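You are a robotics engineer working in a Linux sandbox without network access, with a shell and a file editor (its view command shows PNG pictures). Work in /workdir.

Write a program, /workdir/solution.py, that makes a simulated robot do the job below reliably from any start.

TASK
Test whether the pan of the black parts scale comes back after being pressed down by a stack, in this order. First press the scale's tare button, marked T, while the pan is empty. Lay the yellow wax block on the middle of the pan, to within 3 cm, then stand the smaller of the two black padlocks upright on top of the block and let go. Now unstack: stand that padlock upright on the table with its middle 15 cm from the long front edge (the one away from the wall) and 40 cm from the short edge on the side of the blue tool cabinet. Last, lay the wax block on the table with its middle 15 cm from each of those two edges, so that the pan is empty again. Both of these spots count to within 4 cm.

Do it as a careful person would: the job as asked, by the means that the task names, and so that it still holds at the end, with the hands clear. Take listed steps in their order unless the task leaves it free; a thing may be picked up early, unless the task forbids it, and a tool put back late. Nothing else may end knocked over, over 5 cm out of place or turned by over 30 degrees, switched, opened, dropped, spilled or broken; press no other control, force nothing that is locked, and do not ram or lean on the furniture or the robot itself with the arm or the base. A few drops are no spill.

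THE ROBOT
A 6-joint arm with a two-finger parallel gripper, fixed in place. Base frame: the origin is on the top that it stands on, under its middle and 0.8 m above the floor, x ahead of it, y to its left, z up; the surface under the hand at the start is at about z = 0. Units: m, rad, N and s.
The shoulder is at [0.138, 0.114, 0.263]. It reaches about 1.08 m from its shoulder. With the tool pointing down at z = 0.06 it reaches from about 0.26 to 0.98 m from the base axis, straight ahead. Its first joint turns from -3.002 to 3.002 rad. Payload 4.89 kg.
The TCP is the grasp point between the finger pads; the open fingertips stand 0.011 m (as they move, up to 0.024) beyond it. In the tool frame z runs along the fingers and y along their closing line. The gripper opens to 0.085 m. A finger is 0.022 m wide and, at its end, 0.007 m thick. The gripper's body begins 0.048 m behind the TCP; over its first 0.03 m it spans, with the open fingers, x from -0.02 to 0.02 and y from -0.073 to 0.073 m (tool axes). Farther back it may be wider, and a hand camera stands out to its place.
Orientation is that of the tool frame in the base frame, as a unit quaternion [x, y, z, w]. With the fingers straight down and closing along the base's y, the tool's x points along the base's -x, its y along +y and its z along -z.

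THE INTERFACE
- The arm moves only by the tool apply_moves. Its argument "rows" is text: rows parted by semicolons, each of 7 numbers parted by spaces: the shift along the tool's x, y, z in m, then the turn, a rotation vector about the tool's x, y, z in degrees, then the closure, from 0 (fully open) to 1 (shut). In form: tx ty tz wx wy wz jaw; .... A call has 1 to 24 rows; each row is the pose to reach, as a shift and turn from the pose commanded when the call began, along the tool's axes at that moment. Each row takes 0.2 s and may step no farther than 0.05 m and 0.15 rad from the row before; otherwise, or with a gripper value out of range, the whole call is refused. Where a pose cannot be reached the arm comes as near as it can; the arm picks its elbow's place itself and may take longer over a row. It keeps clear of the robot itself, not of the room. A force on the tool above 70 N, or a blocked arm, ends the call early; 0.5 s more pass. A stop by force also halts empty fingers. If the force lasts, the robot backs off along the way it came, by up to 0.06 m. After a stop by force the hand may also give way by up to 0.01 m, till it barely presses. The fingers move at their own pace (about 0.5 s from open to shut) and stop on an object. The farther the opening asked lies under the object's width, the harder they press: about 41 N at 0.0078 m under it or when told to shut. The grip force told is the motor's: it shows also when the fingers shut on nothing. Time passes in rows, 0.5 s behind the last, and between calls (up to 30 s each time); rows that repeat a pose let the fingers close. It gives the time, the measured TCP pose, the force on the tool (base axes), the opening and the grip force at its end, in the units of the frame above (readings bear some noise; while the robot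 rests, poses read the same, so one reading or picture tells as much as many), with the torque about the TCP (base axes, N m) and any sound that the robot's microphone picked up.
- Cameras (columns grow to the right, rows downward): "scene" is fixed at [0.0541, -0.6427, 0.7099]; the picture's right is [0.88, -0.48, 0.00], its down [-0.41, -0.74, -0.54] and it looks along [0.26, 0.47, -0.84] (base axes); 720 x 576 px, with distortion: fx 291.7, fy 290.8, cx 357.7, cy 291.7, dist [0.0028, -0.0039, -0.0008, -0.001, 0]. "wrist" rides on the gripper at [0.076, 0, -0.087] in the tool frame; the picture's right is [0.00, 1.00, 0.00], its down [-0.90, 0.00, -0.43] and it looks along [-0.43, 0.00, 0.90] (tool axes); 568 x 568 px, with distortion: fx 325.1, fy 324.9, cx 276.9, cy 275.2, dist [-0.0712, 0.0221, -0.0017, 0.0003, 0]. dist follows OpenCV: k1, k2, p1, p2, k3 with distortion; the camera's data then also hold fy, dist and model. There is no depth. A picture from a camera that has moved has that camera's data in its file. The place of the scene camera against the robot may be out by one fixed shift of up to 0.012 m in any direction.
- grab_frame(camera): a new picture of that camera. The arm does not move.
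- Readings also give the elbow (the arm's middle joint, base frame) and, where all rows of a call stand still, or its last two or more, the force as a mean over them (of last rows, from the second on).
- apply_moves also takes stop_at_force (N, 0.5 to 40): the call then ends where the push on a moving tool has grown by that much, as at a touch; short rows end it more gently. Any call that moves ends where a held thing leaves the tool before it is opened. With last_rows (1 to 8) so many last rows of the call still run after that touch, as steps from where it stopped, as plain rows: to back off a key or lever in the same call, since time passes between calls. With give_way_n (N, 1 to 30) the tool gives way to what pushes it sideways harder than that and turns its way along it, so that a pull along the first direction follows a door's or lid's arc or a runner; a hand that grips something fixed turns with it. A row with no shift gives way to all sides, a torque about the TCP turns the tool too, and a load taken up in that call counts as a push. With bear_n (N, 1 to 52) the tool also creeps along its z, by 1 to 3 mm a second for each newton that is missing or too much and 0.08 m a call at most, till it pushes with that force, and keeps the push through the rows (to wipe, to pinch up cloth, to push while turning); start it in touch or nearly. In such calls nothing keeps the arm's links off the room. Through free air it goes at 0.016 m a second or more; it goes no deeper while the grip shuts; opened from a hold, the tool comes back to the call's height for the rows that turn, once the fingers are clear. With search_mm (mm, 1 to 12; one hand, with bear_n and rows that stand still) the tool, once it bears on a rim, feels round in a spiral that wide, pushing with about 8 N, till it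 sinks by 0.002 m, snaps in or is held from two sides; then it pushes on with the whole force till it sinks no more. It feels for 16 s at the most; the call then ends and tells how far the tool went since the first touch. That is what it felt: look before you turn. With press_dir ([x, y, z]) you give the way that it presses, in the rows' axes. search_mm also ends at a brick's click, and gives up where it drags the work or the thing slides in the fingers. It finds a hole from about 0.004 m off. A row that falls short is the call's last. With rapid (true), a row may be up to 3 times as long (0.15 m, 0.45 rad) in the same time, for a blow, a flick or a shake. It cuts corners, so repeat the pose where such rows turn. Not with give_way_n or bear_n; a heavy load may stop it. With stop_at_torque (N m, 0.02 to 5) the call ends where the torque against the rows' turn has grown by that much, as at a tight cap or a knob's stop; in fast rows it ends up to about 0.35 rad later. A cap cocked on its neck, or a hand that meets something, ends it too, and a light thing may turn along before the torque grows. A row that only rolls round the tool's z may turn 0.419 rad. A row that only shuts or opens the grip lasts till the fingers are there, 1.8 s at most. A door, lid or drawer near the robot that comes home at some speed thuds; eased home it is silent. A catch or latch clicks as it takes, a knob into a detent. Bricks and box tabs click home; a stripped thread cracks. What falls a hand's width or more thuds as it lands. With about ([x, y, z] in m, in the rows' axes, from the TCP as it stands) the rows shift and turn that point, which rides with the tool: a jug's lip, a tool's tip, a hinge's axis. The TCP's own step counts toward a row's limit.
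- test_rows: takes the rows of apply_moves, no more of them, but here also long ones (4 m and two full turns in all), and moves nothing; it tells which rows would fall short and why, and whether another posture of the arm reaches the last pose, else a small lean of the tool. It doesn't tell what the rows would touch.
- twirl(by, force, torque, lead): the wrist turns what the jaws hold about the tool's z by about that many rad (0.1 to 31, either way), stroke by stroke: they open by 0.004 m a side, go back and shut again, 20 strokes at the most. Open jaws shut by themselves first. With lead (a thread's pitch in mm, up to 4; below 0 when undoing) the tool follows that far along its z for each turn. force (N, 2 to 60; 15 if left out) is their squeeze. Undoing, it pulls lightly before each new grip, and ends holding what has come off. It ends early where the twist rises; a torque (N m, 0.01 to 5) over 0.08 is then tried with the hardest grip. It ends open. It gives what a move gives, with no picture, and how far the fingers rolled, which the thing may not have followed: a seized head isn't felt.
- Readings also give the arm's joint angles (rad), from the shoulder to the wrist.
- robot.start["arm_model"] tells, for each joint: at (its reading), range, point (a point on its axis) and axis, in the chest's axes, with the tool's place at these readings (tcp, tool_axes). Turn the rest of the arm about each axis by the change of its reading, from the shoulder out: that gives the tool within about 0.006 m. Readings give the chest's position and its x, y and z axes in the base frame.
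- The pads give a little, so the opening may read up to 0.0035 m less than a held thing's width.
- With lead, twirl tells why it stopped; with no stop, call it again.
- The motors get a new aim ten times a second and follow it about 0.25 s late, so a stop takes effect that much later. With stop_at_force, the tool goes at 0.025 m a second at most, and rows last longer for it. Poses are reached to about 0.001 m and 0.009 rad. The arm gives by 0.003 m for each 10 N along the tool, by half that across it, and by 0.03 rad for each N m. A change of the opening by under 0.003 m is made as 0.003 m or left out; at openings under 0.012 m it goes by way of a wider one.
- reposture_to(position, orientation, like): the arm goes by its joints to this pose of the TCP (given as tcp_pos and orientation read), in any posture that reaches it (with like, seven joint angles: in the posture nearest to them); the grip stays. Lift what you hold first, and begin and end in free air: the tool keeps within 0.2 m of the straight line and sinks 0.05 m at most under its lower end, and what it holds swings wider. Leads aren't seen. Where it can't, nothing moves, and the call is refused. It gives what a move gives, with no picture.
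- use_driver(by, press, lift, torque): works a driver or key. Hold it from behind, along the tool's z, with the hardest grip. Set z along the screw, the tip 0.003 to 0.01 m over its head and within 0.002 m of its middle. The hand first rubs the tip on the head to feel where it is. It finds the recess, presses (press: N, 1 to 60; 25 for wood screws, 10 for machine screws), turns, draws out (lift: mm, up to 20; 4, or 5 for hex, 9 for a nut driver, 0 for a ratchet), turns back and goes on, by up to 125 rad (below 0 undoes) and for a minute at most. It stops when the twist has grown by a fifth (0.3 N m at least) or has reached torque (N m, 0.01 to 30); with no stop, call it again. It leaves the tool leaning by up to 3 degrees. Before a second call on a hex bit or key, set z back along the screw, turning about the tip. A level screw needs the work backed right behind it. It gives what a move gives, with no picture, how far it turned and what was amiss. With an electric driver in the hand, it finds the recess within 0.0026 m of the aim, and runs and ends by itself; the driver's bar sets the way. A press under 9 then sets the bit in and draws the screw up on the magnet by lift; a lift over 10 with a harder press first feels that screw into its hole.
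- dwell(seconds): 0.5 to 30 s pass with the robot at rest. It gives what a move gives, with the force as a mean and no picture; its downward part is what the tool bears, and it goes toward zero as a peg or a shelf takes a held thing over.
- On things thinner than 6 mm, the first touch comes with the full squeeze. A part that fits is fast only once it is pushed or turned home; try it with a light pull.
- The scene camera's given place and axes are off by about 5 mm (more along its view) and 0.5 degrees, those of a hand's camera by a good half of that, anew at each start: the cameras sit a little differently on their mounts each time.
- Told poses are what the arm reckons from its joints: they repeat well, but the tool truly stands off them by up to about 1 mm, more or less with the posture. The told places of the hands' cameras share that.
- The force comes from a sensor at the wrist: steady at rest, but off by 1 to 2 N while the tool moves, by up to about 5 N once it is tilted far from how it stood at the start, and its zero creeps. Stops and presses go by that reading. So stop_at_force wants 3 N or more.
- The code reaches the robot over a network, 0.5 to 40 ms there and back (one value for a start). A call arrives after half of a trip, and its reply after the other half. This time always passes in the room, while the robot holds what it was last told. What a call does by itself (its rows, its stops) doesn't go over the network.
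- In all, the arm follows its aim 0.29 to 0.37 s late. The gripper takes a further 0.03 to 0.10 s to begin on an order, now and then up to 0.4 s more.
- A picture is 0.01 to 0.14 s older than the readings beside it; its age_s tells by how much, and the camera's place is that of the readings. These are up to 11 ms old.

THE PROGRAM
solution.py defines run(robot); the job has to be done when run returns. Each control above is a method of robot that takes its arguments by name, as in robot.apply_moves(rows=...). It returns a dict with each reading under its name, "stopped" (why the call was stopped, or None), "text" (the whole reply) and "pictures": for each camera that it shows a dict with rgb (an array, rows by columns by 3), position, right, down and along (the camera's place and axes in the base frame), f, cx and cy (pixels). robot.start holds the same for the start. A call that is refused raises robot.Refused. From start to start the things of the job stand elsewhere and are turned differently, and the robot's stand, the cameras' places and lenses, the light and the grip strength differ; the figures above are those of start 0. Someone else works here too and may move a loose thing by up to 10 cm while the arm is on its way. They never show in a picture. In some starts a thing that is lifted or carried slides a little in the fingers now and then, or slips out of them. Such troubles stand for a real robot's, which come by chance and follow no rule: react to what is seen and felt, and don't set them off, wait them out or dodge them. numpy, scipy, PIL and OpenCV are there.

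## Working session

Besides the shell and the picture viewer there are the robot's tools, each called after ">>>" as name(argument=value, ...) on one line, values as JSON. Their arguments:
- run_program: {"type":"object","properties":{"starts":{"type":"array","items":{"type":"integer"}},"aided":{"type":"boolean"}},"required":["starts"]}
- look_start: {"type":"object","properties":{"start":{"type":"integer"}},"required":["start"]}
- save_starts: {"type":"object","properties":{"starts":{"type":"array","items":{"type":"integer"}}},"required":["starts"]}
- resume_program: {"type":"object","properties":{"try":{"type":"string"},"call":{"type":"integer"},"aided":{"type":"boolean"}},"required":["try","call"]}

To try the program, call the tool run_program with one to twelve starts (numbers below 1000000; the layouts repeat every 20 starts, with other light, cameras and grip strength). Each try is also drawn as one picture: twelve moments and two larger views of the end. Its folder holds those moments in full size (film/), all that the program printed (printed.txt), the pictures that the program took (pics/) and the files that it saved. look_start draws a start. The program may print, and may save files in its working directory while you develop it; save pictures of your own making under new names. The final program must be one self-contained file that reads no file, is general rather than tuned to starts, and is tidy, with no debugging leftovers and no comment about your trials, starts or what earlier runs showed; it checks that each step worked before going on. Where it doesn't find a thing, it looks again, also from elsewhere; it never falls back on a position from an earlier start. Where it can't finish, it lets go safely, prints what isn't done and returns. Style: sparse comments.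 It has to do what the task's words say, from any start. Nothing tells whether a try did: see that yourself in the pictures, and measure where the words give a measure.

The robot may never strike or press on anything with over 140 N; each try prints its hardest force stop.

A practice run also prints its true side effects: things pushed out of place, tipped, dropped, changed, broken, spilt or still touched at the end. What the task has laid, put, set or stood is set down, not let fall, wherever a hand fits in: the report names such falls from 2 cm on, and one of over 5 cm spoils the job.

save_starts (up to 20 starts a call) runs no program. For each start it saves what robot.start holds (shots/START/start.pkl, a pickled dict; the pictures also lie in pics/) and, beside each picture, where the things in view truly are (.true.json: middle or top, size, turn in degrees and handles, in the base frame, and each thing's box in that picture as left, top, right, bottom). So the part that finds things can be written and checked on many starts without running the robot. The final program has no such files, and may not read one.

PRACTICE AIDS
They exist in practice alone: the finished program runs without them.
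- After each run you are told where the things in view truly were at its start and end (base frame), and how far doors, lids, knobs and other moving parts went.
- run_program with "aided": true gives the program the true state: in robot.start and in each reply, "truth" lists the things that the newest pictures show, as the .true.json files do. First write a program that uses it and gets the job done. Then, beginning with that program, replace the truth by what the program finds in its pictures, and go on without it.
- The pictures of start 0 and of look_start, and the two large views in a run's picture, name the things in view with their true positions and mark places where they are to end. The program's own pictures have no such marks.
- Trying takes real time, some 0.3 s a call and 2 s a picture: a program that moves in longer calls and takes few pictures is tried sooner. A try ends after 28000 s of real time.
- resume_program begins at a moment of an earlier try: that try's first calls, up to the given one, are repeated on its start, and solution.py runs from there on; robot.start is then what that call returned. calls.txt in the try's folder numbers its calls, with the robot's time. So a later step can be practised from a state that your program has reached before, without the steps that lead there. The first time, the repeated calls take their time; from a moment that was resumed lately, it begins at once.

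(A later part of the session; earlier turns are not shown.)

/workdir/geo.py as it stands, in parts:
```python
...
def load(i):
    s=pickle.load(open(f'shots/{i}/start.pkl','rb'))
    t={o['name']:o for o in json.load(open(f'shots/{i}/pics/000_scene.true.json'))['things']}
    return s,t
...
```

>>> run_program(starts=[0,7], aided=true)

```text
start 0: the program ran to its end; ended at 131 s after 101 calls; force stops 0; side effects: none; picture: runs/002_start0/film.png
truly, at the start (base frame, m): parts scale tare button middle [0.883, -0.41, 0.019], slid to -0.0 (shut 0.0, open 0.002); wax block middle [0.429, -0.507, 0.014], turned 43.0 degrees; parts scale pan top [0.918, -0.298, 0.018], turned -45.0 degrees; small padlock middle [0.373, 0.116, 0.017], turned -170.0 degrees; wooden table top top [0.371, 0.089, 0.0], turned -45.0 degrees; large lock nut middle [0.548, -0.237, 0.013], turned -45.0 degrees; big padlock shackle middle [0.563, -0.05, 0.052], slid to 0.0001 (shut 0.0, open 0.011); small lock nut middle [0.608, -0.297, 0.012], turned -45.0 degrees; washer middle [0.713, -0.172, 0.015], turned -45.0 degrees; big padlock middle [0.564, -0.051, 0.019], turned -37.0 degrees; nut middle [0.743, -0.193, 0.018], turned -45.0 degrees; steel parts dish middle [0.735, -0.169, 0.021], turned -45.0 degrees; bolt middle [0.747, -0.15, 0.023], turned -35.0 degrees; wing nut middle [0.668, -0.357, 0.018], turned -45.0 degrees; twenty-four millimetre spanner middle [0.397, -0.119, 0.005], turned 136.0 degrees; parts scale middle [0.905, -0.311, 0.009], turned -45.0 degrees
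truly, at the end (base frame, m): parts scale tare button middle [0.883, -0.41, 0.019], slid to -0.0 (shut 0.0, open 0.002); wax block middle [0.619, -0.559, 0.014], turned -16.0 degrees; small padlock middle [0.374, 0.116, 0.017], turned -170.0 degrees; wooden table top top [0.371, 0.089, 0.0], turned -45.0 degrees; wing nut middle [0.668, -0.357, 0.018], turned -45.0 degrees; parts scale middle [0.905, -0.311, 0.009], turned -45.0 degrees; steel parts dish middle [0.735, -0.169, 0.021], turned -45.0 degrees; bolt middle [0.747, -0.15, 0.023], turned -35.0 degrees
truly, parts that move: parts scale tare button slides from 0 (shut) to 2 (open) mm: -0 at the start, -0 to -0 on the way, -0 at the end; big padlock shackle slides from 0 (shut) to 11 (open) mm: 0.1 at the start, 0.1 to 0.1 on the way, 0.1 at the end; bench lamp switch slides from 0 (shut) to 2 (open) mm: -0 at the start, -0 to -0 on the way, -0 at the end; small padlock shackle slides from 0 (shut) to 8 (open) mm: 0.1 at the start, 0.1 to 0.1 on the way, 0.1 at the end; blue padlock shackle slides from 0 (shut) to 9 (open) mm: 0.1 at the start, 0.1 to 0.1 on the way, 0.1 at the end; degreaser spray trigger turns from 0 (shut) to 20 (open) degrees: -0 at the start, -0 to -0 on the way, -0 at the end
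]
look near wax block [('wax block', [0.923, -0.299, 0.032], -11.0, 0), ('small padlock', [0.374, 0.116, 0.017], -170.0, 0)]
jaw 0.085 115.7 0.0853 0.0 [-1.3, 3.0, -1.2]
down 118.3 err [ 0.0005  0.0002 -0.0001] [-0.001   0.0028  0.0001] [-1.2, 2.7, -1.0] [-0.38, -0.24, -0.19] 0.0853 0.0 None []
look around wax block [('wax block', [0.923, -0.299, 0.032], -11.0, 0), ('small padlock', [0.374, 0.116, 0.017], -170.0, 0)]
jaw 0.045 120.0 0.0532 40.5 [-1.6, 1.9, 1.6]
look grip wax block [('wax block', [0.923, -0.299, 0.032], -11.0, 0), ('small padlock', [0.374, 0.116, 0.017], -170.0, 0)]
lift 121.3 err [ 0.0002  0.0001 -0.0012] [-0.0006  0.0028 -0.0019] [-1.3, 2.6, -3.1] [-0.38, -0.31, -0.19] 0.0532 40.2 None []
look lift wax block [('wax block', [0.923, -0.299, 0.103], -11.0, 0), ('small padlock', [0.374, 0.116, 0.017], -170.0, 0)]
carry 125.0 err [ 0.0008 -0.0013  0.    ] [ 0.0042 -0.0002  0.0044] [-1.0, 2.5, -2.8] [-0.36, -0.25, -0.17] 0.0532 40.5 None []
look carried [('wax block', [0.62, -0.56, 0.104], -16.0, 0), ('small padlock', [0.374, 0.116, 0.017], -170.0, 0)]
 126.2 err [-0.0005 -0.0006  0.0002] [-0.0016  0.0045 -0.0033] [-1.2, 2.7, -2.2] [-0.39, -0.24, -0.18] 0.0532 39.4 None []
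place 127.7 err [ 0.0002 -0.      0.0066] [-0.003  -0.0055  0.0049] [-1.5, 2.7, -0.7] [-0.36, -0.16, -0.18] 0.0532 39.9 stopped in row 2: the force on the tool changed by as much as was asked; the commanded pose now lies on the row's line, as far along as the tool got []
t: 127.7
tcp_pos: [0.6151, -0.558, 0.0296]
orientation: [0.962, -0.137, 0.234, 0.034]
force: [-1.5, 2.7, -0.7]
ft_torque: [-0.36, -0.16, -0.18]
grip_width: 0.0532
grip_force: 39.9
joint angles: [-1.061, 0.93, 0.0, 1.539, 2.826, 1.243, 2.424]
elbow: [0.2329, -0.2938, 0.5169]
joints allow a turn about the tool's z of: [0.524, -5.411]
chest position: [0.0001, 0.0, 0.263]
chest axes: [[1.0, 0.0, 0.0], [0.0, 1.0, 0.0], [0.0, 0.0, 1.0]]
stopped in row 2: the force on the tool changed by as much as was asked; the commanded pose now lies on the row's line, as far along as the tool got
look placed [('wax block', [0.619, -0.559, 0.014], -16.0, 0), ('small padlock', [0.374, 0.116, 0.017], -170.0, 0)]
jaw 0.085 128.9 0.0848 0.1 [-1.3, 2.4, -1.1]
 130.6 err [ 0.0007  0.0002 -0.0002] [ 0.0024  0.0015 -0.0045] [-1.3, 2.5, -1.9] [-0.36, -0.31, -0.18] 0.0848 0.1 None []
jaw 0.085 131.4 0.0848 0.0 [-1.3, 2.6, -2.0]
look left [('wax block', [0.619, -0.559, 0.014], -16.0, 0), ('small padlock', [0.374, 0.116, 0.017], -170.0, 0)]

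start 7: the program ran to its end; ended at 115 s after 99 calls; force stops 0; side effects: none; picture: runs/002_start7/film.png
truly, at the start (base frame, m): parts scale tare button middle [0.954, -0.481, 0.019], slid to -0.0 (shut 0.0, open 0.002); wax block middle [0.632, -0.563, 0.014], turned -1.0 degrees; parts scale pan top [0.989, -0.369, 0.018], turned -45.0 degrees; small padlock middle [0.444, 0.045, 0.017], turned -170.0 degrees; wooden table top top [0.442, 0.018, 0.0], turned -45.0 degrees; twenty-four millimetre spanner middle [0.467, -0.19, 0.005], turned 136.0 degrees; large lock nut middle [0.619, -0.307, 0.013], turned -45.0 degrees; small lock nut middle [0.679, -0.367, 0.012], turned -45.0 degrees
truly, at the end (base frame, m): parts scale tare button middle [0.954, -0.481, 0.019], slid to -0.0 (shut 0.0, open 0.002); wax block middle [0.69, -0.631, 0.014], turned -16.0 degrees; small padlock middle [0.516, -0.451, 0.017], turned 12.0 degrees; wooden table top top [0.442, 0.018, 0.0], turned -45.0 degrees; wing nut middle [0.739, -0.428, 0.018], turned -45.0 degrees; small padlock shackle middle [0.516, -0.451, 0.044], slid to 0.0001 (shut 0.0, open 0.008); small lock nut middle [0.679, -0.367, 0.012], turned -45.0 degrees; parts scale middle [0.976, -0.381, 0.009], turned -45.0 degrees; steel parts dish middle [0.806, -0.24, 0.021], turned -45.0 degrees
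truly, parts that move: parts scale tare button slides from 0 (shut) to 2 (open) mm: -0 at the start, -0 to -0 on the way, -0 at the end; big padlock shackle slides from 0 (shut) to 11 (open) mm: 0.1 at the start, 0.1 to 0.1 on the way, 0.1 at the end; bench lamp switch slides from 0 (shut) to 2 (open) mm: -0 at the start, -0 to -0 on the way, -0 at the end; small padlock shackle slides from 0 (shut) to 8 (open) mm: 0.1 at the start, 0.1 to 0.1 on the way, 0.1 at the end; blue padlock shackle slides from 0 (shut) to 9 (open) mm: 0.1 at the start, 0.1 to 0.1 on the way, 0.1 at the end
7, 0.09, -0.08] 0.0848 0.0 None []
look near wax block [('wax block', [0.993, -0.371, 0.032], -13.0, 0), ('small padlock', [0.516, -0.451, 0.017], 12.0, 0)]
jaw 0.085 99.6 0.0848 0.1 [-0.3, 0.6, 1.8]
down 102.2 err [ 0.0002 -0.0005 -0.0001] [-0.0011  0.0043  0.0019] [-1.2, 1.1, 1.1] [-0.14, -0.02, -0.07] 0.0848 0.1 None []
look around wax block [('wax block', [0.993, -0.371, 0.032], -13.0, 0), ('small padlock', [0.516, -0.451, 0.017], 12.0, 0)]
jaw 0.045 104.1 0.0532 25.9 [-1.2, 0.7, 1.8]
look grip wax block [('wax block', [0.994, -0.371, 0.032], -13.0, 0), ('small padlock', [0.516, -0.451, 0.017], 12.0, 0)]
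lift 105.3 err [-0.0003 -0.0001 -0.0006] [0.0049 0.0012 0.0012] [-0.7, 0.9, 0.1] [-0.11, 0.04, -0.08] 0.0532 25.3 None []
look lift wax block [('wax block', [0.993, -0.372, 0.104], -13.0, 0), ('small padlock', [0.516, -0.451, 0.017], 12.0, 0)]
carry 108.9 err [ 0.0003 -0.0011  0.0007] [0.002  0.0021 0.0055] [-0.5, 1.0, 0.2] [-0.11, 0.09, -0.08] 0.0532 25.2 None []
look carried [('wax block', [0.69, -0.631, 0.105], -16.0, 0), ('small padlock', [0.516, -0.451, 0.017], 12.0, 0)]
 110.1 err [0.0007 0.0001 0.0004] [-0.0028 -0.0041 -0.0039] [-0.7, 0.9, 0.9] [-0.09, 0.1, -0.07] 0.0532 25.8 None []
place 111.6 err [-0.     -0.0009  0.0067] [-0.0051 -0.0057 -0.0043] [-0.4, 0.7, 1.3] [-0.15, 0.1, -0.1] 0.0532 25.3 stopped in row 2: the force on the tool changed by as much as was asked; the commanded pose now lies on the row's line, as far along as the tool got []
t: 111.6
tcp_pos: [0.6859, -0.6299, 0.0297]
orientation: [0.961, -0.141, 0.234, 0.036]
force: [-0.4, 0.7, 1.3]
ft_torque: [-0.15, 0.1, -0.1]
grip_width: 0.0532
grip_force: 25.3
joint angles: [-1.025, 1.108, 0.0, 1.134, 2.613, 1.26, 2.468]
elbow: [0.2631, -0.3209, 0.453]
joints allow a turn about the tool's z of: [0.524, -5.411]
chest position: [-0.0003, 0.0001, 0.2629]
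chest axes: [[1.0, 0.0, 0.0], [0.0, 1.0, 0.0], [0.0, 0.0, 1.0]]
stopped in row 2: the force on the tool changed by as much as was asked; the commanded pose now lies on the row's line, as far along as the tool got
look placed [('wax block', [0.69, -0.631, 0.014], -16.0, 0), ('small padlock', [0.516, -0.451, 0.017], 12.0, 0)]
jaw 0.085 112.6 0.0851 0.1 [-0.4, 0.4, 1.1]
 114.2 err [-0.0003  0.0006  0.    ] [-0.0016  0.0006  0.0027] [-1.1, 1.0, 0.5] [-0.11, -0.04, -0.08] 0.0851 0.2 None []
jaw 0.085 115.0 0.0851 0.0 [-0.9, 0.5, 0.3]
look left [('wax block', [0.69, -0.631, 0.014], -16.0, 0), ('small padlock', [0.516, -0.451, 0.017], 12.0, 0)]
```

```bash
cd /workdir; ls runs/002_start0 runs/002_start0/pics | head -30; grep -v "^chest\|^elbow\|^joint\|^orient\|^ft_\|^grip_\|^t:\|^tcp\|^force\|^stopped" runs/002_start0/printed.txt | sed 's/the force on the tool changed.*//; s/wax block/W/g; s/small padlock/P/g' | cut -c1-400 | head -64; grep -a "press \|jaw" runs/002_start7/printed.txt | cut -c1-150
```

```text
runs/002_start0:
calls.txt
film
film.png
log.pkl
pics
printed.txt
solution.py

runs/002_start0/pics:
000_scene.json
000_scene.png
000_wrist.json
000_wrist.png
004_wrist.json
004_wrist.png
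005_scene.json
005_scene.png
007_wrist.json
007_wrist.png
009_wrist.json
009_wrist.png
013_wrist.json
013_wrist.png
015_wrist.json
015_wrist.png
019_wrist.json
019_wrist.png
021_wrist.json
021_wrist.png
corner 10.1 err [ 0.0002  0.0008 -0.0003] [-0.0008 -0.0025  0.0043] [-1.1, 2.8, -0.6] [-0.41, -0.21, -0.16] 0.0853 0.0 None []
look corner [('W', [0.429, -0.507, 0.014], 43.0, 0), ('P', [0.373, 0.116, 0.017], -170.0, 0)]
taken dict_keys(['stopped', 'text', 'taken', 'truth', 'pictures'])
look scene [('W', [0.429, -0.507, 0.014], 43.0, 0), ('P', [0.373, 0.116, 0.017], -170.0, 0)]
 13.4 err [ 0.0006 -0.0005  0.0009] [ 0.004   0.0047 -0.0009] [-2.2, 2.2, -1.1] [-0.33, -0.37, -0.14] 0.0853 0.1 None []
look scale [('W', [0.429, -0.507, 0.014], 43.0, 0), ('P', [0.373, 0.116, 0.017], -170.0, 0)]
 14.9 err [-0.0002 -0.0008 -0.0008] [ 0.0031 -0.0016  0.002 ] [-1.7, 2.8, -0.9] [-0.39, -0.31, -0.21] 0.0853 0.2 None []
look button [('W', [0.429, -0.507, 0.014], 43.0, 0), ('P', [0.373, 0.116, 0.017], -170.0, 0)]
jaw 0 16.1 0.0 29.1 [-1.6, 3.3, -1.3]
 17.1 err [ 0.0001 -0.0007  0.0002] [ 0.0007 -0.0013  0.0034] [-1.8, 3.1, -0.3] [-0.42, -0.26, -0.23] 0.0 28.4 None []
look button2 [('W', [0.429, -0.507, 0.014], 43.0, 0), ('P', [0.373, 0.116, 0.017], -170.0, 0)]
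press 18.8 err [0.     0.0005 0.0063] [ 0.0007 -0.0013  0.0034] [-1.0, 2.4, 1.0] [-0.38, -0.3, -0.2] 0.0 31.0 stopped in row 2: 
heard: click
look pressed [('W', [0.429, -0.507, 0.014], 43.0, 0), ('P', [0.373, 0.116, 0.017], -170.0, 0)]
{'name': 'parts scale tare button', 'centre': [0.883, -0.41, 0.019], 'handles': [[0.883, -0.41, 0.021]], 'moves': 'slides', 'axis': [0.0, 0.0, -1.0], 'now': -0.0, 'shut_open': [0.0, 0.002]}
 20.1 err [-0.0006  0.0003 -0.001 ] [-0.007   0.0013 -0.0054] [-1.6, 2.5, -1.4] [-0.37, -0.33, -0.19] 0.0 28.7 None []
jaw 0.085 21.5 0.0853 0.0 [-1.5, 2.3, -1.4]
look after [('W', [0.429, -0.507, 0.014], 43.0, 0), ('P', [0.373, 0.116, 0.017], -170.0, 0)]
 25.5 err [ 0.0002 -0.0005 -0.0008] [ 0.0026 -0.0052  0.0014] [-1.0, 2.3, -0.9] [-0.25, -0.18, -0.19] 0.0853 0.1 None []
look over W [('W', [0.429, -0.507, 0.014], 43.0, 0), ('P', [0.373, 0.116, 0.017], -170.0, 0)]
 26.8 err [-0.0004 -0.0002 -0.0005] [0.0004 0.007  0.0003] [-1.4, 1.9, -0.7] [-0.22, -0.2, -0.18] 0.0853 0.1 None []
look near W [('W', [0.429, -0.507, 0.014], 43.0, 0), ('P', [0.373, 0.116, 0.017], -170.0, 0)]
jaw 0.085 27.6 0.0853 0.0 [-1.4, 2.2, -0.5]
down 30.2 err [0.     0.     0.0002] [-0.0044  0.0009  0.0023] [-1.1, 2.4, -0.1] [-0.31, -0.14, -0.19] 0.0853 0.1 None []
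look around W [('W', [0.429, -0.507, 0.014], 43.0, 0), ('P', [0.373, 0.116, 0.017], -170.0, 0)]
jaw 0.045 31.9 0.0532 36.1 [-1.2, 2.2, -0.5]
look grip W [('W', [0.43, -0.506, 0.014], 43.0, 0), ('P', [0.373, 0.116, 0.017], -170.0, 0)]
lift 33.4 err [ 0.0007 -0.0003  0.0004] [-0.0044  0.0009  0.0023] [-1.8, 2.1, -2.4] [-0.23, -0.29, -0.22] 0.0532 36.7 None []
look lift W [('W', [0.43, -0.507, 0.105], 43.0, 1), ('P', [0.373, 0.116, 0.017], -170.0, 0)]
carry 38.0 err [ 0.0007 -0.002  -0.001 ] [-0.0013 -0.0011  0.0006] [-1.7, 2.7, -1.6] [-0.38, -0.28, -0.2] 0.0532 35.9 None []
look carried [('W', [0.923, -0.301, 0.103], -11.0, 0), ('P', [0.373, 0.116, 0.017], -170.0, 0)]
 39.3 err [-0.0002  0.0003  0.0006] [ 0.0007  0.0007 -0.0071] [-0.9, 2.5, -1.8] [-0.35, -0.19, -0.2] 0.0532 36.3 None []
place 40.8 err [0.0006 0.0002 0.0066] [-0.0013 -0.0011  0.0006] [-1.6, 2.3, -0.6] [-0.35, -0.27, -0.2] 0.0532 36.2 stopped in row 2: 
look placed [('W', [0.923, -0.299, 0.032], -11.0, 0), ('P', [0.373, 0.116, 0.017], -170.0, 0)]
jaw 0.085 41.9 0.0848 0.1 [-1.6, 2.9, -0.3]
 43.3 err [-0.0002 -0.0006  0.0001] [ 0.0018  0.0069 -0.0008] [-1.1, 2.2, -1.3] [-0.32, -0.25, -0.18] 0.0848 0.1 None []
jaw 0.085 44.1 0.0848 0.1 [-1.2, 2.3, -1.5]
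look left [('W', [0.923, -0.299, 0.032], -11.0, 0), ('P', [0.373, 0.116, 0.017], -170.0, 0)]
 53.8 err [ 0.0002 -0.0006 -0.0002] [-0.0013 -0.0033 -0.0011] [2.2, -3.1, 1.2] [0.41, 0.21, -0.17] 0.0848 0.1 None []
look over P [('W', [0.923, -0.299, 0.032], -11.0, 0), ('P', [0.373, 0.116, 0.017], -170.0, 0)]
 55.1 err [-0.0008 -0.0001 -0.0003] [0.0037 0.0054 0.0057] [1.5, -3.0, 1.7] [0.4, 0.08, -0.15] 0.0848 0.1 None []
look near P [('W', [0.923, -0.299, 0.032], -11.0, 0), ('P', [0.373, 0.116, 0.017], -170.0, 0)]
jaw 0.045 56.1 0.0448 0.1 [0.8, -2.8, 1.8]
down 58.8 err [-0.0003  0.0006  0.0003] [-0.0015 -0.0014 -0.0012] [1.4, -3.0, 1.5] [0.4, 0.1, -0.15] 0.0448 0.0 None []
look around P [('W', [0.923, -0.299, 0.032], -11.0, 0), ('P', [0.373, 0.116, 0.017], -170.0, 0)]
jaw 0.0 60.4 0.0153 40.9 [1.5, -2.8, 1.6]
look grip P [('W', [0.923, -0.299, 0.032], -11.0, 0), ('P', [0.373, 0.117, 0.017], -170.0, 0)]
lift 61.6 err [ 0.0005 -0.0007  0.0007] [-0.0034 -0.0015 -0.0007] [1.3, -2.8, 0.9] [0.36, 0.12, -0.15] 0.0 30.9 stopped in row 3: the held thing left the tool; the commanded pose is now the measured one []
look lift P [('W', [0.923, -0.299, 0.032], -11.0, 0), ('P', [0.374, 0.116, 0.017], -170.0, 0)]
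carry 71.3 err [ 0.0001  0.0009 -0.0006] [ 0.0006 -0.0012  0.0011] [-1.7, 2.6, -1.4] [-0.36, -0.31, -0.19] 0.0 31.3 None []
look carried [('W', [0.923, -0.299, 0.032], -11.0, 0), ('P', [0.374, 0.116, 0.017], -170.0, 0)]
 72.4 err [ 0.0004 -0.0003 -0.0001] [ 0.0006 -0.0012  0.0011] [-1.4, 2.3, -1.2] [-0.34, -0.28, -0.17] 0.0 31.6 None []
place 73.7 err [-0.0003  0.0001  0.0002] [ 0.0006 -0.0012  0.0011] [-1.7, 2.5, -0.4] [-0.34, -0.26, -0.17] 0.0 31.4 None []
look placed [('W', [0.923, -0.299, 0.032], -11.0, 0), ('P', [0.374, 0.116, 0.017], -170.0, 0)]
jaw 0.045 75.0 0.0456 0.0 [-1.6, 2.4, -0.9]
 76.2 err [-0.0001  0.0002 -0.0002] [ 0.0006 -0.0012  0.0011] [-1.6, 2.0, -2.0] [-0.31, -0.35, -0.17] 0.0456 0.1 None []
jaw 0.085 77.2 0.0853 0.1 [-1.7, 2.3, -1.5]
look left [('W', [0.923, -0.299, 0.032], -11.0, 0), ('P', [0.374, 0.116, 0.017], -170.0, 0)]
look stack [('W', [0.923, -0.299, 0.032], -11.0, 0), ('P', [0.374, 0.116, 0.017], -170.0, 0)]
 87.2 err [-0.0001 -0.0002  0.    ] [ 0.0043 -0.0009 -0.0026] [2.2, -3.2, 1.1] [0.43, 0.19, -0.18] 0.0853 0.0 None []
look over P [('W', [0.923, -0.299, 0.032], -11.0, 0), ('P', [0.374, 0.116, 0.017], -170.0, 0)]
 88.4 err [-0.0003 -0.0002 -0.0002] [-0.0047  0.0066  0.0056] [1.8, -2.6, 1.5] [0.34, 0.12, -0.13] 0.0853 0.1 None []
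look near P [('W', [0.923, -0.299, 0.032], -11.0, 0), ('P', [0.374, 0.116, 0.017], -170.0, 0)]
jaw 0.045 89.5 0.0452 0.2 [1.5, -2.8, 1.6]
jaw 0 16.0 0.0 21.2 [-1.1, 1.3, 1.2]
press 18.6 err [ 0.0003 -0.0002  0.0063] [ 0.0004 -0.001  -0.0012] [-0.6, 0.2, 4.0] [-0.05, 0.08, -0.07] 0.0 16.2 stopped in row 2: the force on the t
jaw 0.085 21.3 0.0851 0.1 [-0.8, 0.5, 1.5]
jaw 0.085 26.4 0.0851 0.1 [-1.2, 0.4, 1.4]
jaw 0.045 30.8 0.0532 25.2 [-0.8, 1.3, 1.5]
jaw 0.085 39.8 0.0851 0.1 [-0.7, 0.6, 1.5]
jaw 0.085 42.0 0.0851 0.1 [-0.6, 0.8, 0.7]
jaw 0.045 54.1 0.0451 0.0 [0.5, -1.5, 0.0]
jaw 0.0 58.0 0.0151 26.0 [0.0, -1.1, -0.3]
jaw 0.045 72.5 0.0448 0.0 [-0.6, 0.9, 1.7]
jaw 0.085 74.7 0.0848 0.0 [-0.8, 0.8, 1.5]
jaw 0.045 78.0 0.0448 0.0 [-0.9, 0.7, 1.6]
jaw 0.0 81.6 0.0151 25.6 [-1.4, 1.0, 2.2]
jaw 0.045 90.5 0.0448 0.0 [-0.4, 1.0, 1.8]
jaw 0.085 93.3 0.0848 0.0 [-0.1, 0.8, 0.9]
jaw 0.085 99.6 0.0848 0.1 [-0.3, 0.6, 1.8]
jaw 0.045 104.1 0.0532 25.9 [-1.2, 0.7, 1.8]
jaw 0.085 112.6 0.0851 0.1 [-0.4, 0.4, 1.1]
jaw 0.085 115.0 0.0851 0.0 [-0.9, 0.5, 0.3]
```

```bash
cd /workdir; cat > show.py <<'E'
import sys,pickle,cv2,numpy as np
def sheet(ims,cols,fn,sc=1):
    h=max(i.shape[0] for i in ims);w=max(i.shape[1] for i in ims)
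    ims=[cv2.copyMakeBorder(i,0,h-i.shape[0],0,w-i.shape[1],0) for i in ims]
    while len(ims)%cols:ims.append(ims[0]*0)
    im=np.vstack([np.hstack(ims[i:i+cols]) for i in range(0,len(ims),cols)])
    cv2.imwrite(fn,cv2.resize(im,None,fx=sc,fy=sc,interpolation=cv2.INTER_AREA))
if __name__=='__main__':
    import glob
    d=sys.argv[1];fs=sorted(glob.glob(f'runs/{d}/pics/*.png')+glob.glob(f'runs/{d}/pics/*.jpg'));idx=eval(sys.argv[2]);ims=[]
    for i in idx:
        if i>=len(fs):break
        im=cv2.imread(fs[i]);im=cv2.resize(im,(568,568)) if im.shape[1]!=568 else im
        cv2.putText(im,f'{i} '+fs[i].split('/')[-1],(5,560),0,.8,(0,255,0),2);ims.append(im)
    sheet(ims,int(sys.argv[3]),'v/a.png',float(sys.argv[4]));print(len(fs))
E
python3 show.py 002_start0 "[0,2,3,4,5,6,14,15,16]" 3 0.9
```

```text
42
```

View /workdir/v/a.png

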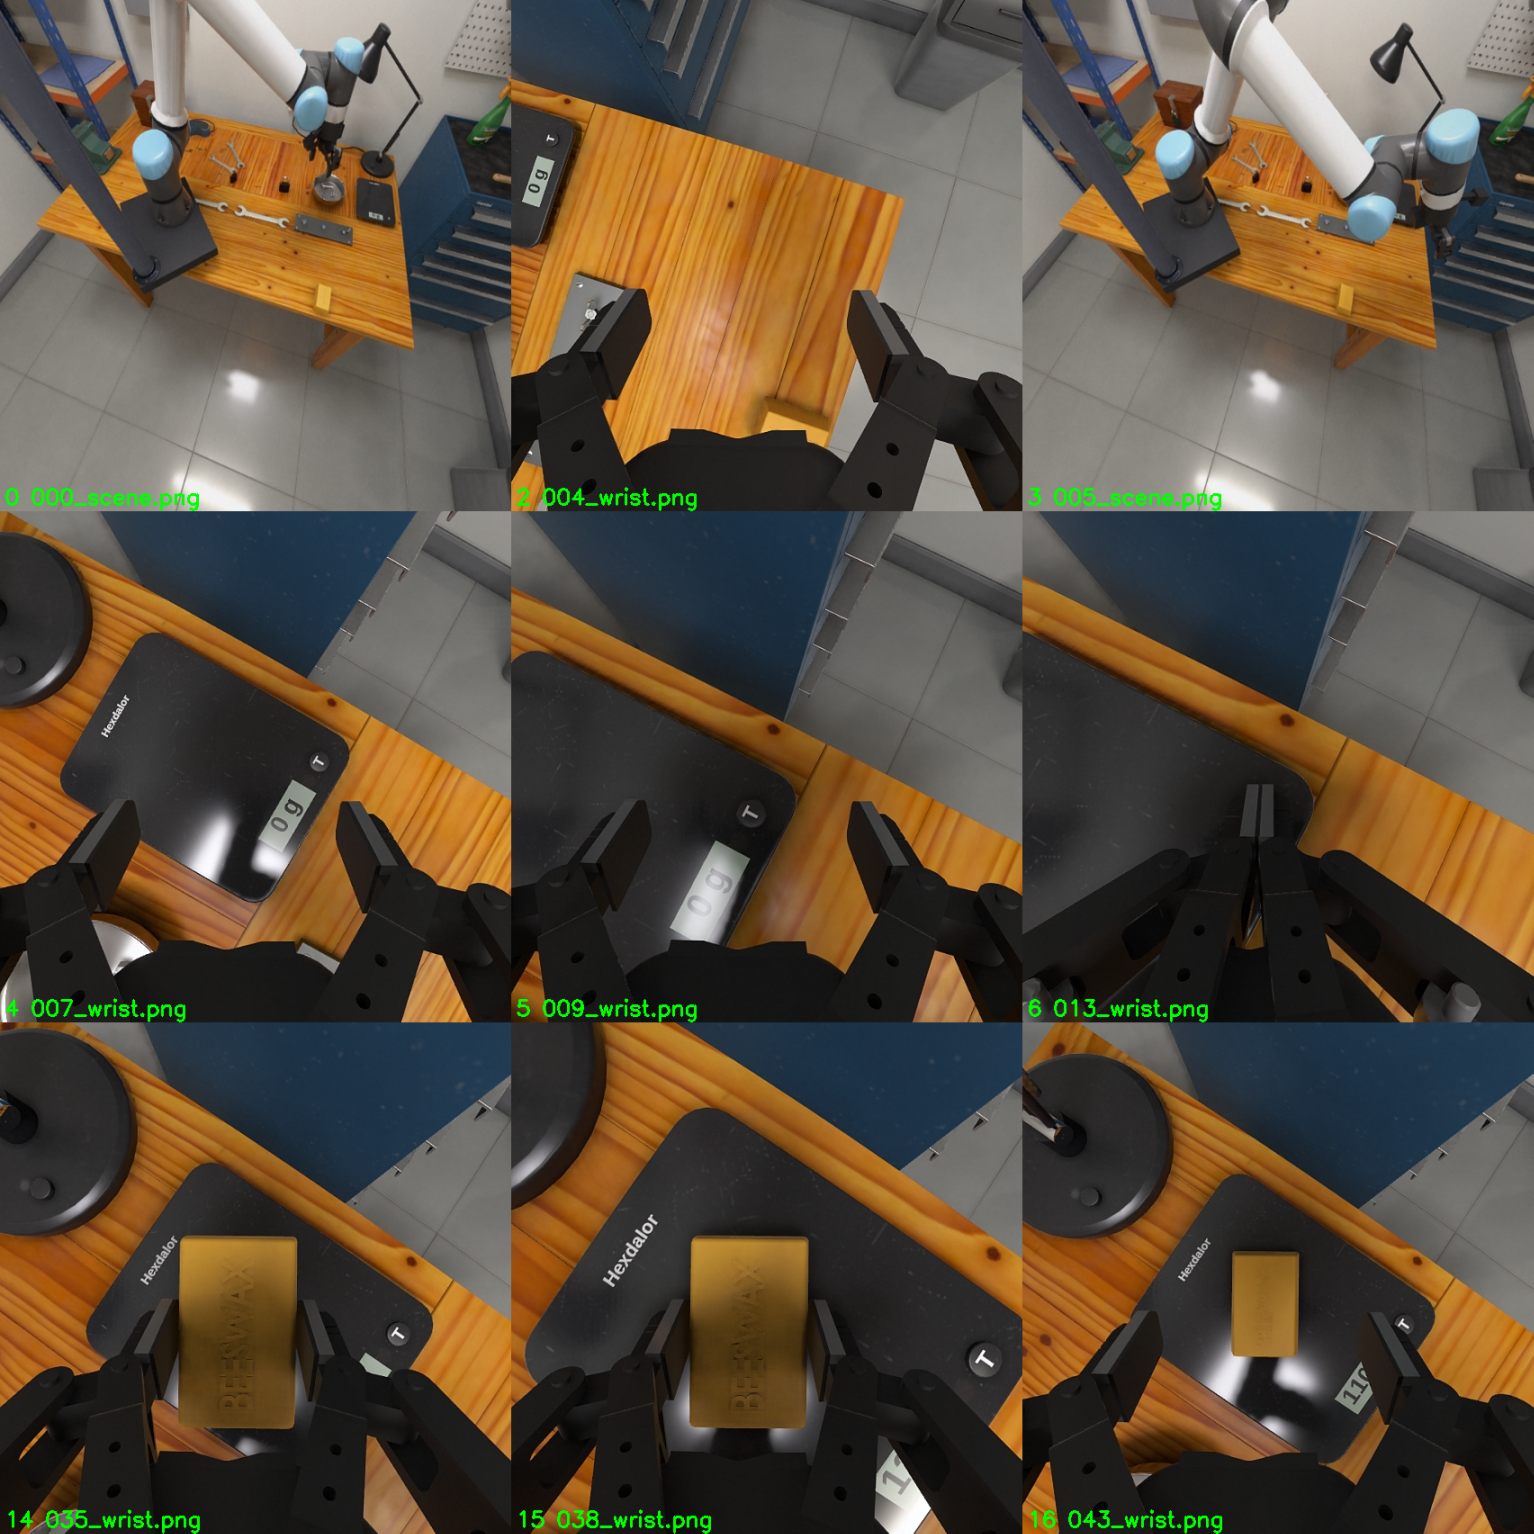

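```bash
cd /workdir; python3 - <<'E'
import pickle,cv2,numpy as np
from show import sheet
ims=[]
for d in ('002_start0','002_start7'):
    L=pickle.load(open(f'runs/{d}/log.pkl','rb'));on=False
    for tag,r in L:
        if 'padlock' in tag:on=True
        if 'wax' in tag:on=False
        if r.get('stopped') and 'left' in r['stopped']: print(r['text'],[k for k in r])
        if tag=='press':print({k:v for k,v in r.items() if k in('heard','force')})
        if on and 'wrist' in r.get('pictures',{}):
            im=cv2.resize(r['pictures']['wrist']['rgb'][270:470,177:377,::-1],None,fx=1.5,fy=1.5,interpolation=cv2.INTER_CUBIC)
            cv2.putText(im,tag[:12],(5,20),0,.6,(0,255,0),2);ims.append(im)
            if d[-1]=='0' and 'lift' in tag:break
sheet(ims[:20],5,'v/a.png')
E
grep "^lift" runs/002_start0/printed.txt | cut -c1-200
```

```text
{'force': [-1.0, 2.4, 1.0], 'heard': 'click'}
t: 61.6
tcp_pos: [0.3804, 0.1165, 0.1207]
orientation: [-0.084, 0.969, -0.022, -0.232]
force: [1.3, -2.8, 0.9]
ft_torque: [0.36, 0.12, -0.15]
grip_width: 0.0
grip_force: 30.9
joint angles: [0.005, 0.201, 0.0, 2.234, 1.97, 1.649, -0.15]
elbow: [0.1451, 0.0068, 0.679]
joints allow a turn about the tool's z of: [3.142, -2.793]
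chest position: [0.0001, 0.0, 0.263]
chest axes: [[1.0, 0.0, 0.0], [0.0, 1.0, 0.0], [0.0, 0.0, 1.0]]
stopped in row 3: the held thing left the tool; the commanded pose is now the measured one ['stopped', 'text', 't', 'tcp_pos', 'orientation', 'force', 'ft_torque', 'grip_width', 'grip_force', 'joint angles', 'elbow', "joints allow a turn about the tool's z of", 'chest position', 'chest axes', 'stopped in row 3', 'truth', 'pictures']
{'force': [-0.6, 0.2, 4.0], 'heard': 'click'}
lift 33.4 err [ 0.0007 -0.0003  0.0004] [-0.0044  0.0009  0.0023] [-1.8, 2.1, -2.4] [-0.23, -0.29, -0.22] 0.0532 36.7 None []
lift 61.6 err [ 0.0005 -0.0007  0.0007] [-0.0034 -0.0015 -0.0007] [1.3, -2.8, 0.9] [0.36, 0.12, -0.15] 0.0 30.9 stopped in row 3: the held thing left the tool; the commanded pose is now the measured o
lift 94.3 err [ 0.     -0.0005  0.0002] [ 0.0022  0.0009 -0.0021] [1.5, -2.8, 0.5] [0.37, 0.17, -0.16] 0.0 33.0 None []
lift 121.3 err [ 0.0002  0.0001 -0.0012] [-0.0006  0.0028 -0.0019] [-1.3, 2.6, -3.1] [-0.38, -0.31, -0.19] 0.0532 40.2 None []
```

View /workdir/v/a.png

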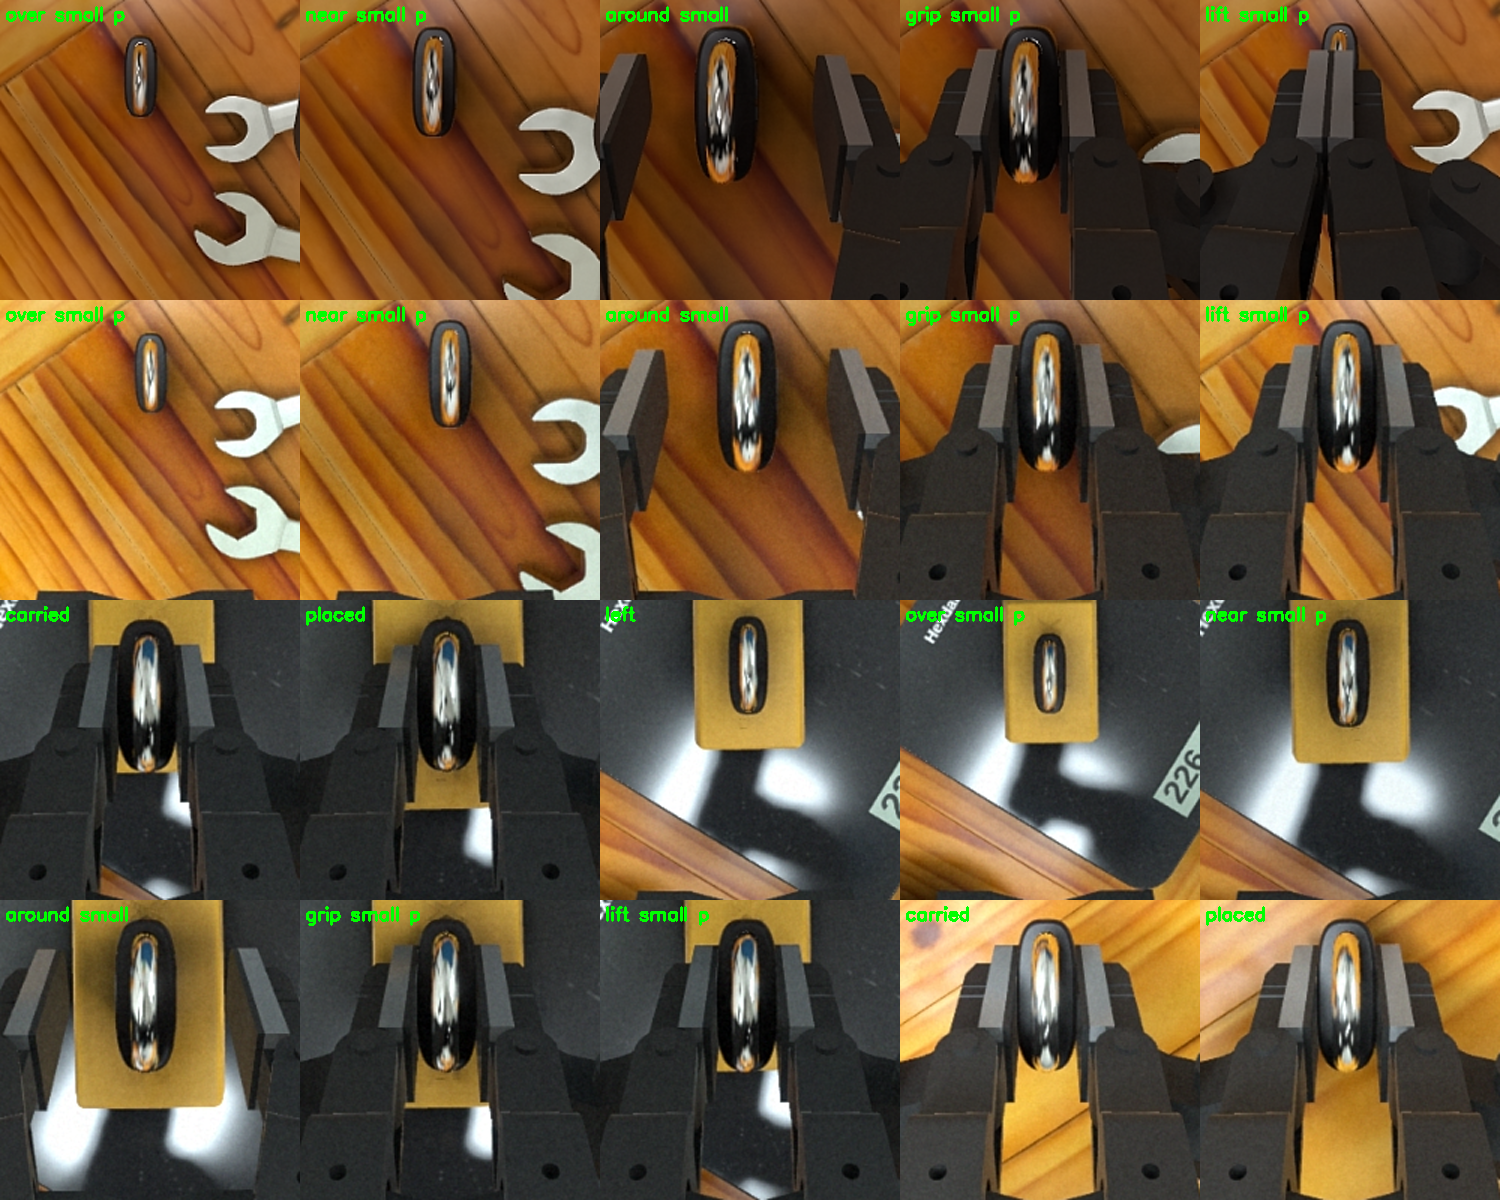

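```bash
cd /workdir; df -h . | tail -1; mkdir -p src; cat > src/head.py <<'E'
"""Tare the parts scale, stack the wax block and the small padlock on it, and unstack them."""
import itertools

import cv2
import numpy as np
from scipy import ndimage
from scipy.spatial.transform import Rotation

UP = np.array([0.0, 0.0, 1.0])
DEG = np.pi / 180
OPEN = 0.085


class Failed(Exception):
    pass


def wrap(angle):
    return (angle + np.pi) % (2 * np.pi) - np.pi


def direction(angle):
    return np.array([np.cos(angle), np.sin(angle), 0.0])


def turn_z(angle):
    c, s = np.cos(angle), np.sin(angle)
    return np.array([[c, -s, 0], [s, c, 0], [0, 0, 1]])


def apart(a, b):
    return np.hypot(a[0] - b[0], a[1] - b[1])

E
cat > src/arm.py <<'E'

# ---------------------------------------------------------------- arm

def tool_axes(pose):
    """A pose is x, y, z, heading (the camera's side), tilt (fingers toward it) and lean."""
    heading, tilt, lean = pose[3:]
    c, s = np.cos(tilt), np.sin(tilt)
    cl, sl = np.cos(lean), np.sin(lean)
    return (turn_z(heading) @ np.array([[1, 0, 0], [0, cl, -sl], [0, sl, cl]])
            @ np.array([[c, 0, s], [0, -1, 0], [s, 0, -c]]))


def at_height(pose, z):
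    return np.r_[pose[:2], z, pose[3:]]


class Arm:
    def __init__(self, robot):
        self.robot = robot
        self.reading = robot.start
        self.opening = OPEN
        model = robot.start["arm_model"]
        point, axis = np.array(model["point"]), np.array(model["axis"])
        self.hub = point[0] + robot.start["chest position"]
        self.upper = np.linalg.norm(np.cross(point[3] - point[1], axis[1]))
        self.fore = np.linalg.norm(np.cross(point[4] - point[3], axis[1]))
        self.side = (point[5] - point[0]) @ axis[1]
        self.neck = (point[5] - model["tcp"]) @ axis[5]
        self.hand = (model["tcp"] - point[5]) @ axis[6]
        self.limits = np.array(model["range"])[[0, 1, 3, 4, 5, 6]]

    @property
    def position(self):
        return np.array(self.reading["tcp_pos"])

    @property
    def axes(self):
        return Rotation.from_quat(self.reading["orientation"]).as_matrix()

    @property
    def pose(self):
        return np.r_[self.position, self.angles]

    def joints(self, pose):
        """The six joint angles with the elbow up, or None beyond reach."""
        x, _, z = tool_axes(pose).T
        wrist = pose[:3] - self.hand * z - self.hub
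        radius = np.hypot(wrist[0], wrist[1])
        if radius <= self.side:
            return None
        base = np.arctan2(wrist[1], wrist[0]) - np.arcsin(self.side / radius)
        wrist, x, z = np.array([wrist, x, z]) @ turn_z(base)
        neck = np.array([-z[2], 0, z[0]]) / np.hypot(z[0], z[2])
        out, _, up = wrist - self.neck * neck
        c = (out ** 2 + up ** 2 - self.upper ** 2 - self.fore ** 2) / (2 * self.upper * self.fore)
        if abs(c) > 1:
            return None
        elbow = np.arccos(c)
        shoulder = np.arctan2(out, up) - np.arctan2(self.fore * np.sin(elbow), self.upper + self.fore * c)
        pitch = shoulder + elbow + np.arctan2(neck[2], neck[0])
        roll = np.arctan2(np.linalg.det([-neck, x, z]), -neck @ x)
        return np.array([base, shoulder, elbow, pitch, np.arccos(z[1]), roll])

    def reaches(self, pose, spare=1.0):
        joints = self.joints(pose)
        margin = spare * np.array([0.1, 0.1, 0.24, 0.3, 0.1, 0.06])
        return joints is not None and bool(np.all(joints > self.limits[:, 0] + margin)
                                           and np.all(joints < self.limits[:, 1] - margin))

    def unwound(self, pose):
        """The same pose with the heading counted as the last joint has to turn."""
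        joints = self.joints(pose)
        middle = joints[0] + np.pi - joints[5]
        return np.r_[pose[:3], middle + wrap(pose[3] - middle), pose[4:]]

    def passable(self, route):
        roll = None
        for pose in self.steps(route)[1:]:
            if not self.reaches(pose, 0.2):
                return False
            roll, before = self.joints(pose)[5], roll
            if before is not None and abs(roll - before) > 1:
                return False
        return True

    @staticmethod
    def steps(route, pace=1.0):
        """One pose for each row along the route, easing in and out of every leg."""
        poses = []
        for a, b in zip(route, route[1:]):
            length = max(np.linalg.norm(b[:3] - a[:3]) / 0.04, np.abs(b[3:] - a[3:]).sum() / 0.13) / pace
            if length < 0.005:
                continue
            count = int(np.ceil(length + 1.5))
            speed = np.minimum(np.minimum(np.arange(count), np.arange(count)[::-1]) + 0.7, 2.0)
            poses += [a + (b - a) * share for share in np.cumsum(speed) / speed.sum()]
        return poses or [route[-1]]

    def follow(self, poses, **options):
        """Runs the rows; tells why they were stopped, if they were."""
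        for first in range(0, len(poses), 24):
            position, axes = self.position, self.axes
            part = poses[first:first + 24]
            rows = [np.r_[(pose[:3] - position) @ axes,
                          Rotation.from_matrix(axes.T @ tool_axes(pose)).as_rotvec(degrees=True),
                          1 - self.opening / OPEN] for pose in part]
            text = "; ".join(" ".join(f"{value:.5f}" for value in row) for row in rows)
            self.reading = self.robot.apply_moves(rows=text, **options)
            self.angles = self.settle(part[-1][3:])
            if self.reading["stopped"]:
                return self.reading["stopped"]
        return None

    def settle(self, angles):
        return angles

    def line(self, pose, pace=1.0, **options):
        return self.follow(self.steps([self.pose, self.unwound(pose)], pace), **options)

    def inward(self, pose):
        """The pose drawn to a distance from the base at which the hand turns freely."""
        offset = pose[:2] - self.hub[:2]
        radius = np.linalg.norm(offset)
        drawn = np.r_[self.hub[:2] + offset * np.clip(radius, 0.48, 0.7) / radius, pose[2:]]
        drawn[3] += 0.15 * self.joints(pose)[5]
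        return drawn

    def travel(self, pose, height):
        """Up to the given height at least, across, and down to the pose."""
        start, pose = self.pose, self.unwound(pose)
        a, b = at_height(start, max(start[2], height)), at_height(pose, max(pose[2], height))
        for via in ([], [self.inward(b)], [self.inward(a)], [self.inward(a), self.inward(b)]):
            route = [start, a, *via, b, pose]
            if self.passable(route):
                return self.follow(self.steps(route))
        raise Failed("the arm has no way to where it is needed")

    def grip(self, opening):
        self.opening = opening
        self.reading = self.robot.apply_moves(rows=f"0 0 0 0 0 0 {1 - opening / OPEN:.4f}")
        return self.reading["grip_width"]
E
cat > src/collect.py <<'E'

import pickle
class Spy:
    def __init__(s,robot):
        s.r=robot;s.start=robot.start;s.Refused=robot.Refused;s.log=[];s.T={};s.tag='start';s.note('start',{},robot.start)
    def note(s,n,kw,r):
        t=r.get('truth',[]);t=t.get('things',[]) if isinstance(t,dict) else t
        for o in t:s.T[o['name']]=o
        d={k:v for k,v in r.items() if k!='pictures'};d['cams']=list(r.get('pictures',{}))
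        s.log.append((n,s.tag,kw,d));return r
    def __getattr__(s,n):
        return lambda **kw:s.note(n,kw,getattr(s.r,n)(**kw))
def run(robot):
    spy=Spy(robot)
    try: job(spy)
    finally: pickle.dump(spy.log,open('log.pkl','wb'))
def job(spy):
    arm=Arm(spy);arm.angles=np.array([np.pi,0,0]);T=spy.T;tl=27*DEG
    rng=np.random.default_rng(int(spy.start['pictures']['wrist']['rgb'].sum()))
    def look(tag,c='wrist'):
        spy.tag=tag;spy.grab_frame(camera=c)
    def view(p,h,tag,heading=None):
        c=[]
        for back in (0,.04,.08,.12,.16):
            for hd in (np.arange(0,6.28,.1) if heading is None else [heading]):
                q=np.r_[0,0,0,hd,tl,0];q[:3]=np.r_[p[:2],h]-back*direction(np.arctan2(p[1],p[0]))-tool_axes(q)@[.076,0,-.087]
                if arm.reaches(q):c.append((back*30+abs(arm.unwound(q)[3]-arm.pose[3])+.5*abs(arm.joints(q)[5]-2.5),tuple(q)))
        arm.travel(np.array(min(c)[1]),.15);look(tag)
    c=np.array(T['wooden table top']['top']);u=np.array([.7071,-.7071,0]);v=np.array([.7071,.7071,0]);corner=c+.78*u-.435*v
    gw=corner-.15*u+.15*v;gp=corner-.4*u+.15*v
    j=lambda s:np.r_[rng.normal(0,s,2),0]
    view(c+.15*u+j(.02),.36,'survey');view(gp+j(.02),.36,'survey');view(gw+j(.02),.36,'corner');look('scene','scene')
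    pan=np.array(T['parts scale pan']['top']);view(pan-.02*v-.05*u+j(.015),.30,'scale')
    b=np.array(T['parts scale tare button']['handles'][0]);view(b,.19,'button')
    def at(p,tilt=tl,lean=0):
        c=[np.r_[p,hd,tilt,lean] for hd in np.arange(0,6.28,.05)]
        return min([q for q in c if arm.reaches(q) and arm.reaches(at_height(q,.15))],key=lambda q:abs(arm.joints(q)[5]-2.8))
    q=at(b+.026*UP,32*DEG);q[:3]=b-tool_axes(q)@[-.011,0,.024];arm.grip(0);spy.tag='press'
    arm.travel(at_height(q,q[2]+.01),.08);arm.line(at_height(q,q[2]-.008),.1,stop_at_force=8);arm.line(at_height(q,.15));arm.grip(OPEN)
    def pick(name,z,w,op,off):
        for k in range(3):
            arm.grip(OPEN);p=np.array(T[name]['centre']);view(p+j(.025),.30,'high '+name)
            p=np.array(T[name]['centre']);view(p+j(.003),.26,'mid '+name)
            p=np.array(T[name]['centre']);c=[];z0=T[name]['foot_top_z'][0]
            if T[name]['tilt']>20: raise Failed('fell over')
            for flip,dy,lean,t in itertools.product((0,np.pi),(0,-4,4,-8,8),(0,-4,4,-8,8,-12,12),(27,32)):
                h=T[name]['yaw']*DEG+flip+dy*DEG;q=np.r_[p[:2]-off*direction(h)[:2],z+z0+abs(lean)*.0005,h,t*DEG,lean*DEG]
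                if arm.reaches(q) and arm.reaches(at_height(q,.15)):c.append((abs(dy)*.5+abs(lean)+t-27+abs(arm.joints(q)[5]-2.5)*.3,tuple(q)))
            q=np.array(min(c)[1]);arm.travel(at_height(q,q[2]+.055),.15);look('near '+name)
            if apart(p,T[name]['centre'])<.003:break
        arm.opening=op;spy.tag='down';arm.line(q,stop_at_force=10);spy.tag='grip';arm.grip(w);look('grip '+name);return q
    def move(name,z,w,op,off,goal):
        for k in range(4):
            q=pick(name,z,w,op,off);spy.tag='lift'
            st=arm.line(at_height(q,.14))
            if not st:
                look('lift '+name);g=at(goal+z*UP,q[4],q[5]/2);spy.tag='carry';st=arm.travel(at_height(g,.14),.14)
            if not st:
                look('carried '+name);spy.tag='lower';st=arm.line(at_height(g,g[2]+.025))
            if not st:
                spy.tag='place';arm.line(at_height(g,g[2]-.008),.1,stop_at_force=4);look('placed '+name)
            arm.grip(op);arm.line(at_height(arm.pose,.15));arm.grip(OPEN);look('left '+name)
            if not st:return
            look('lost','scene')
    try:
        move('wax block',.029,.045,.078,.004,pan);look('scene','scene')
        move('small padlock',.037,0,.045,.007,pan+.028*UP)
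        move('small padlock',.034,0,.045,.007,gp)
        move('wax block',.029,.045,.078,.004,gw);look('scene','scene')
    except Failed as e: print(e)
E
cat src/head.py src/arm.py src/collect.py > solution.py
cat > fake.py <<'E'
import pickle,json,numpy as np,sys
from scipy.spatial.transform import Rotation
import solution as S
class R:
    Refused=ValueError
    def __init__(s,i):
        s.start=pickle.load(open(f'shots/{i}/start.pkl','rb'));t=json.load(open(f'shots/{i}/pics/000_scene.true.json'))['things']
        pan=[o for o in t if o['name']=='parts scale pan'][0]['top']
        t.append({'name':'parts scale tare button','handles':[np.array(pan)+[-.035,-.112,.003]]})
        s.start['truth']=t;s.p=np.array(s.start['tcp_pos']);s.R=Rotation.from_quat(s.start['orientation']);s.n=0
    def grab_frame(s,camera):return {}
    def apply_moves(s,rows,**k):
        r=np.array([[float(x) for x in a.split()] for a in rows.split(';')]);a=np.vstack([np.zeros(7),r]);s.n+=len(r)
        assert np.linalg.norm(np.diff(a[:,:3],axis=0),axis=1).max()<.047
        Q=Rotation.from_rotvec(a[:,3:6],degrees=True);assert (Q[:-1].inv()*Q[1:]).magnitude().max()<.14
        s.p=s.p+s.R.apply(r[-1,:3]);s.R=s.R*Q[-1]
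        return dict(tcp_pos=s.p,orientation=s.R.as_quat(),stopped=None,grip_width=0)
for i in range(20):
    r=R(i);S.run(r);print(i,r.n,end='; ')
E
python3 fake.py; rm -f log.pkl
```

```text
/dev/vda        252G  1.6G   80G   2% /
0 476; 1 620; 2 491; 3 437; 4 526; 5 533; 6 485; 7 478; 8 505; 9 486; 10 446; 11 498; 12 499; 13 468; 14 610; 15 480; 16 510; 17 498; 18 482; 19 480; 
```

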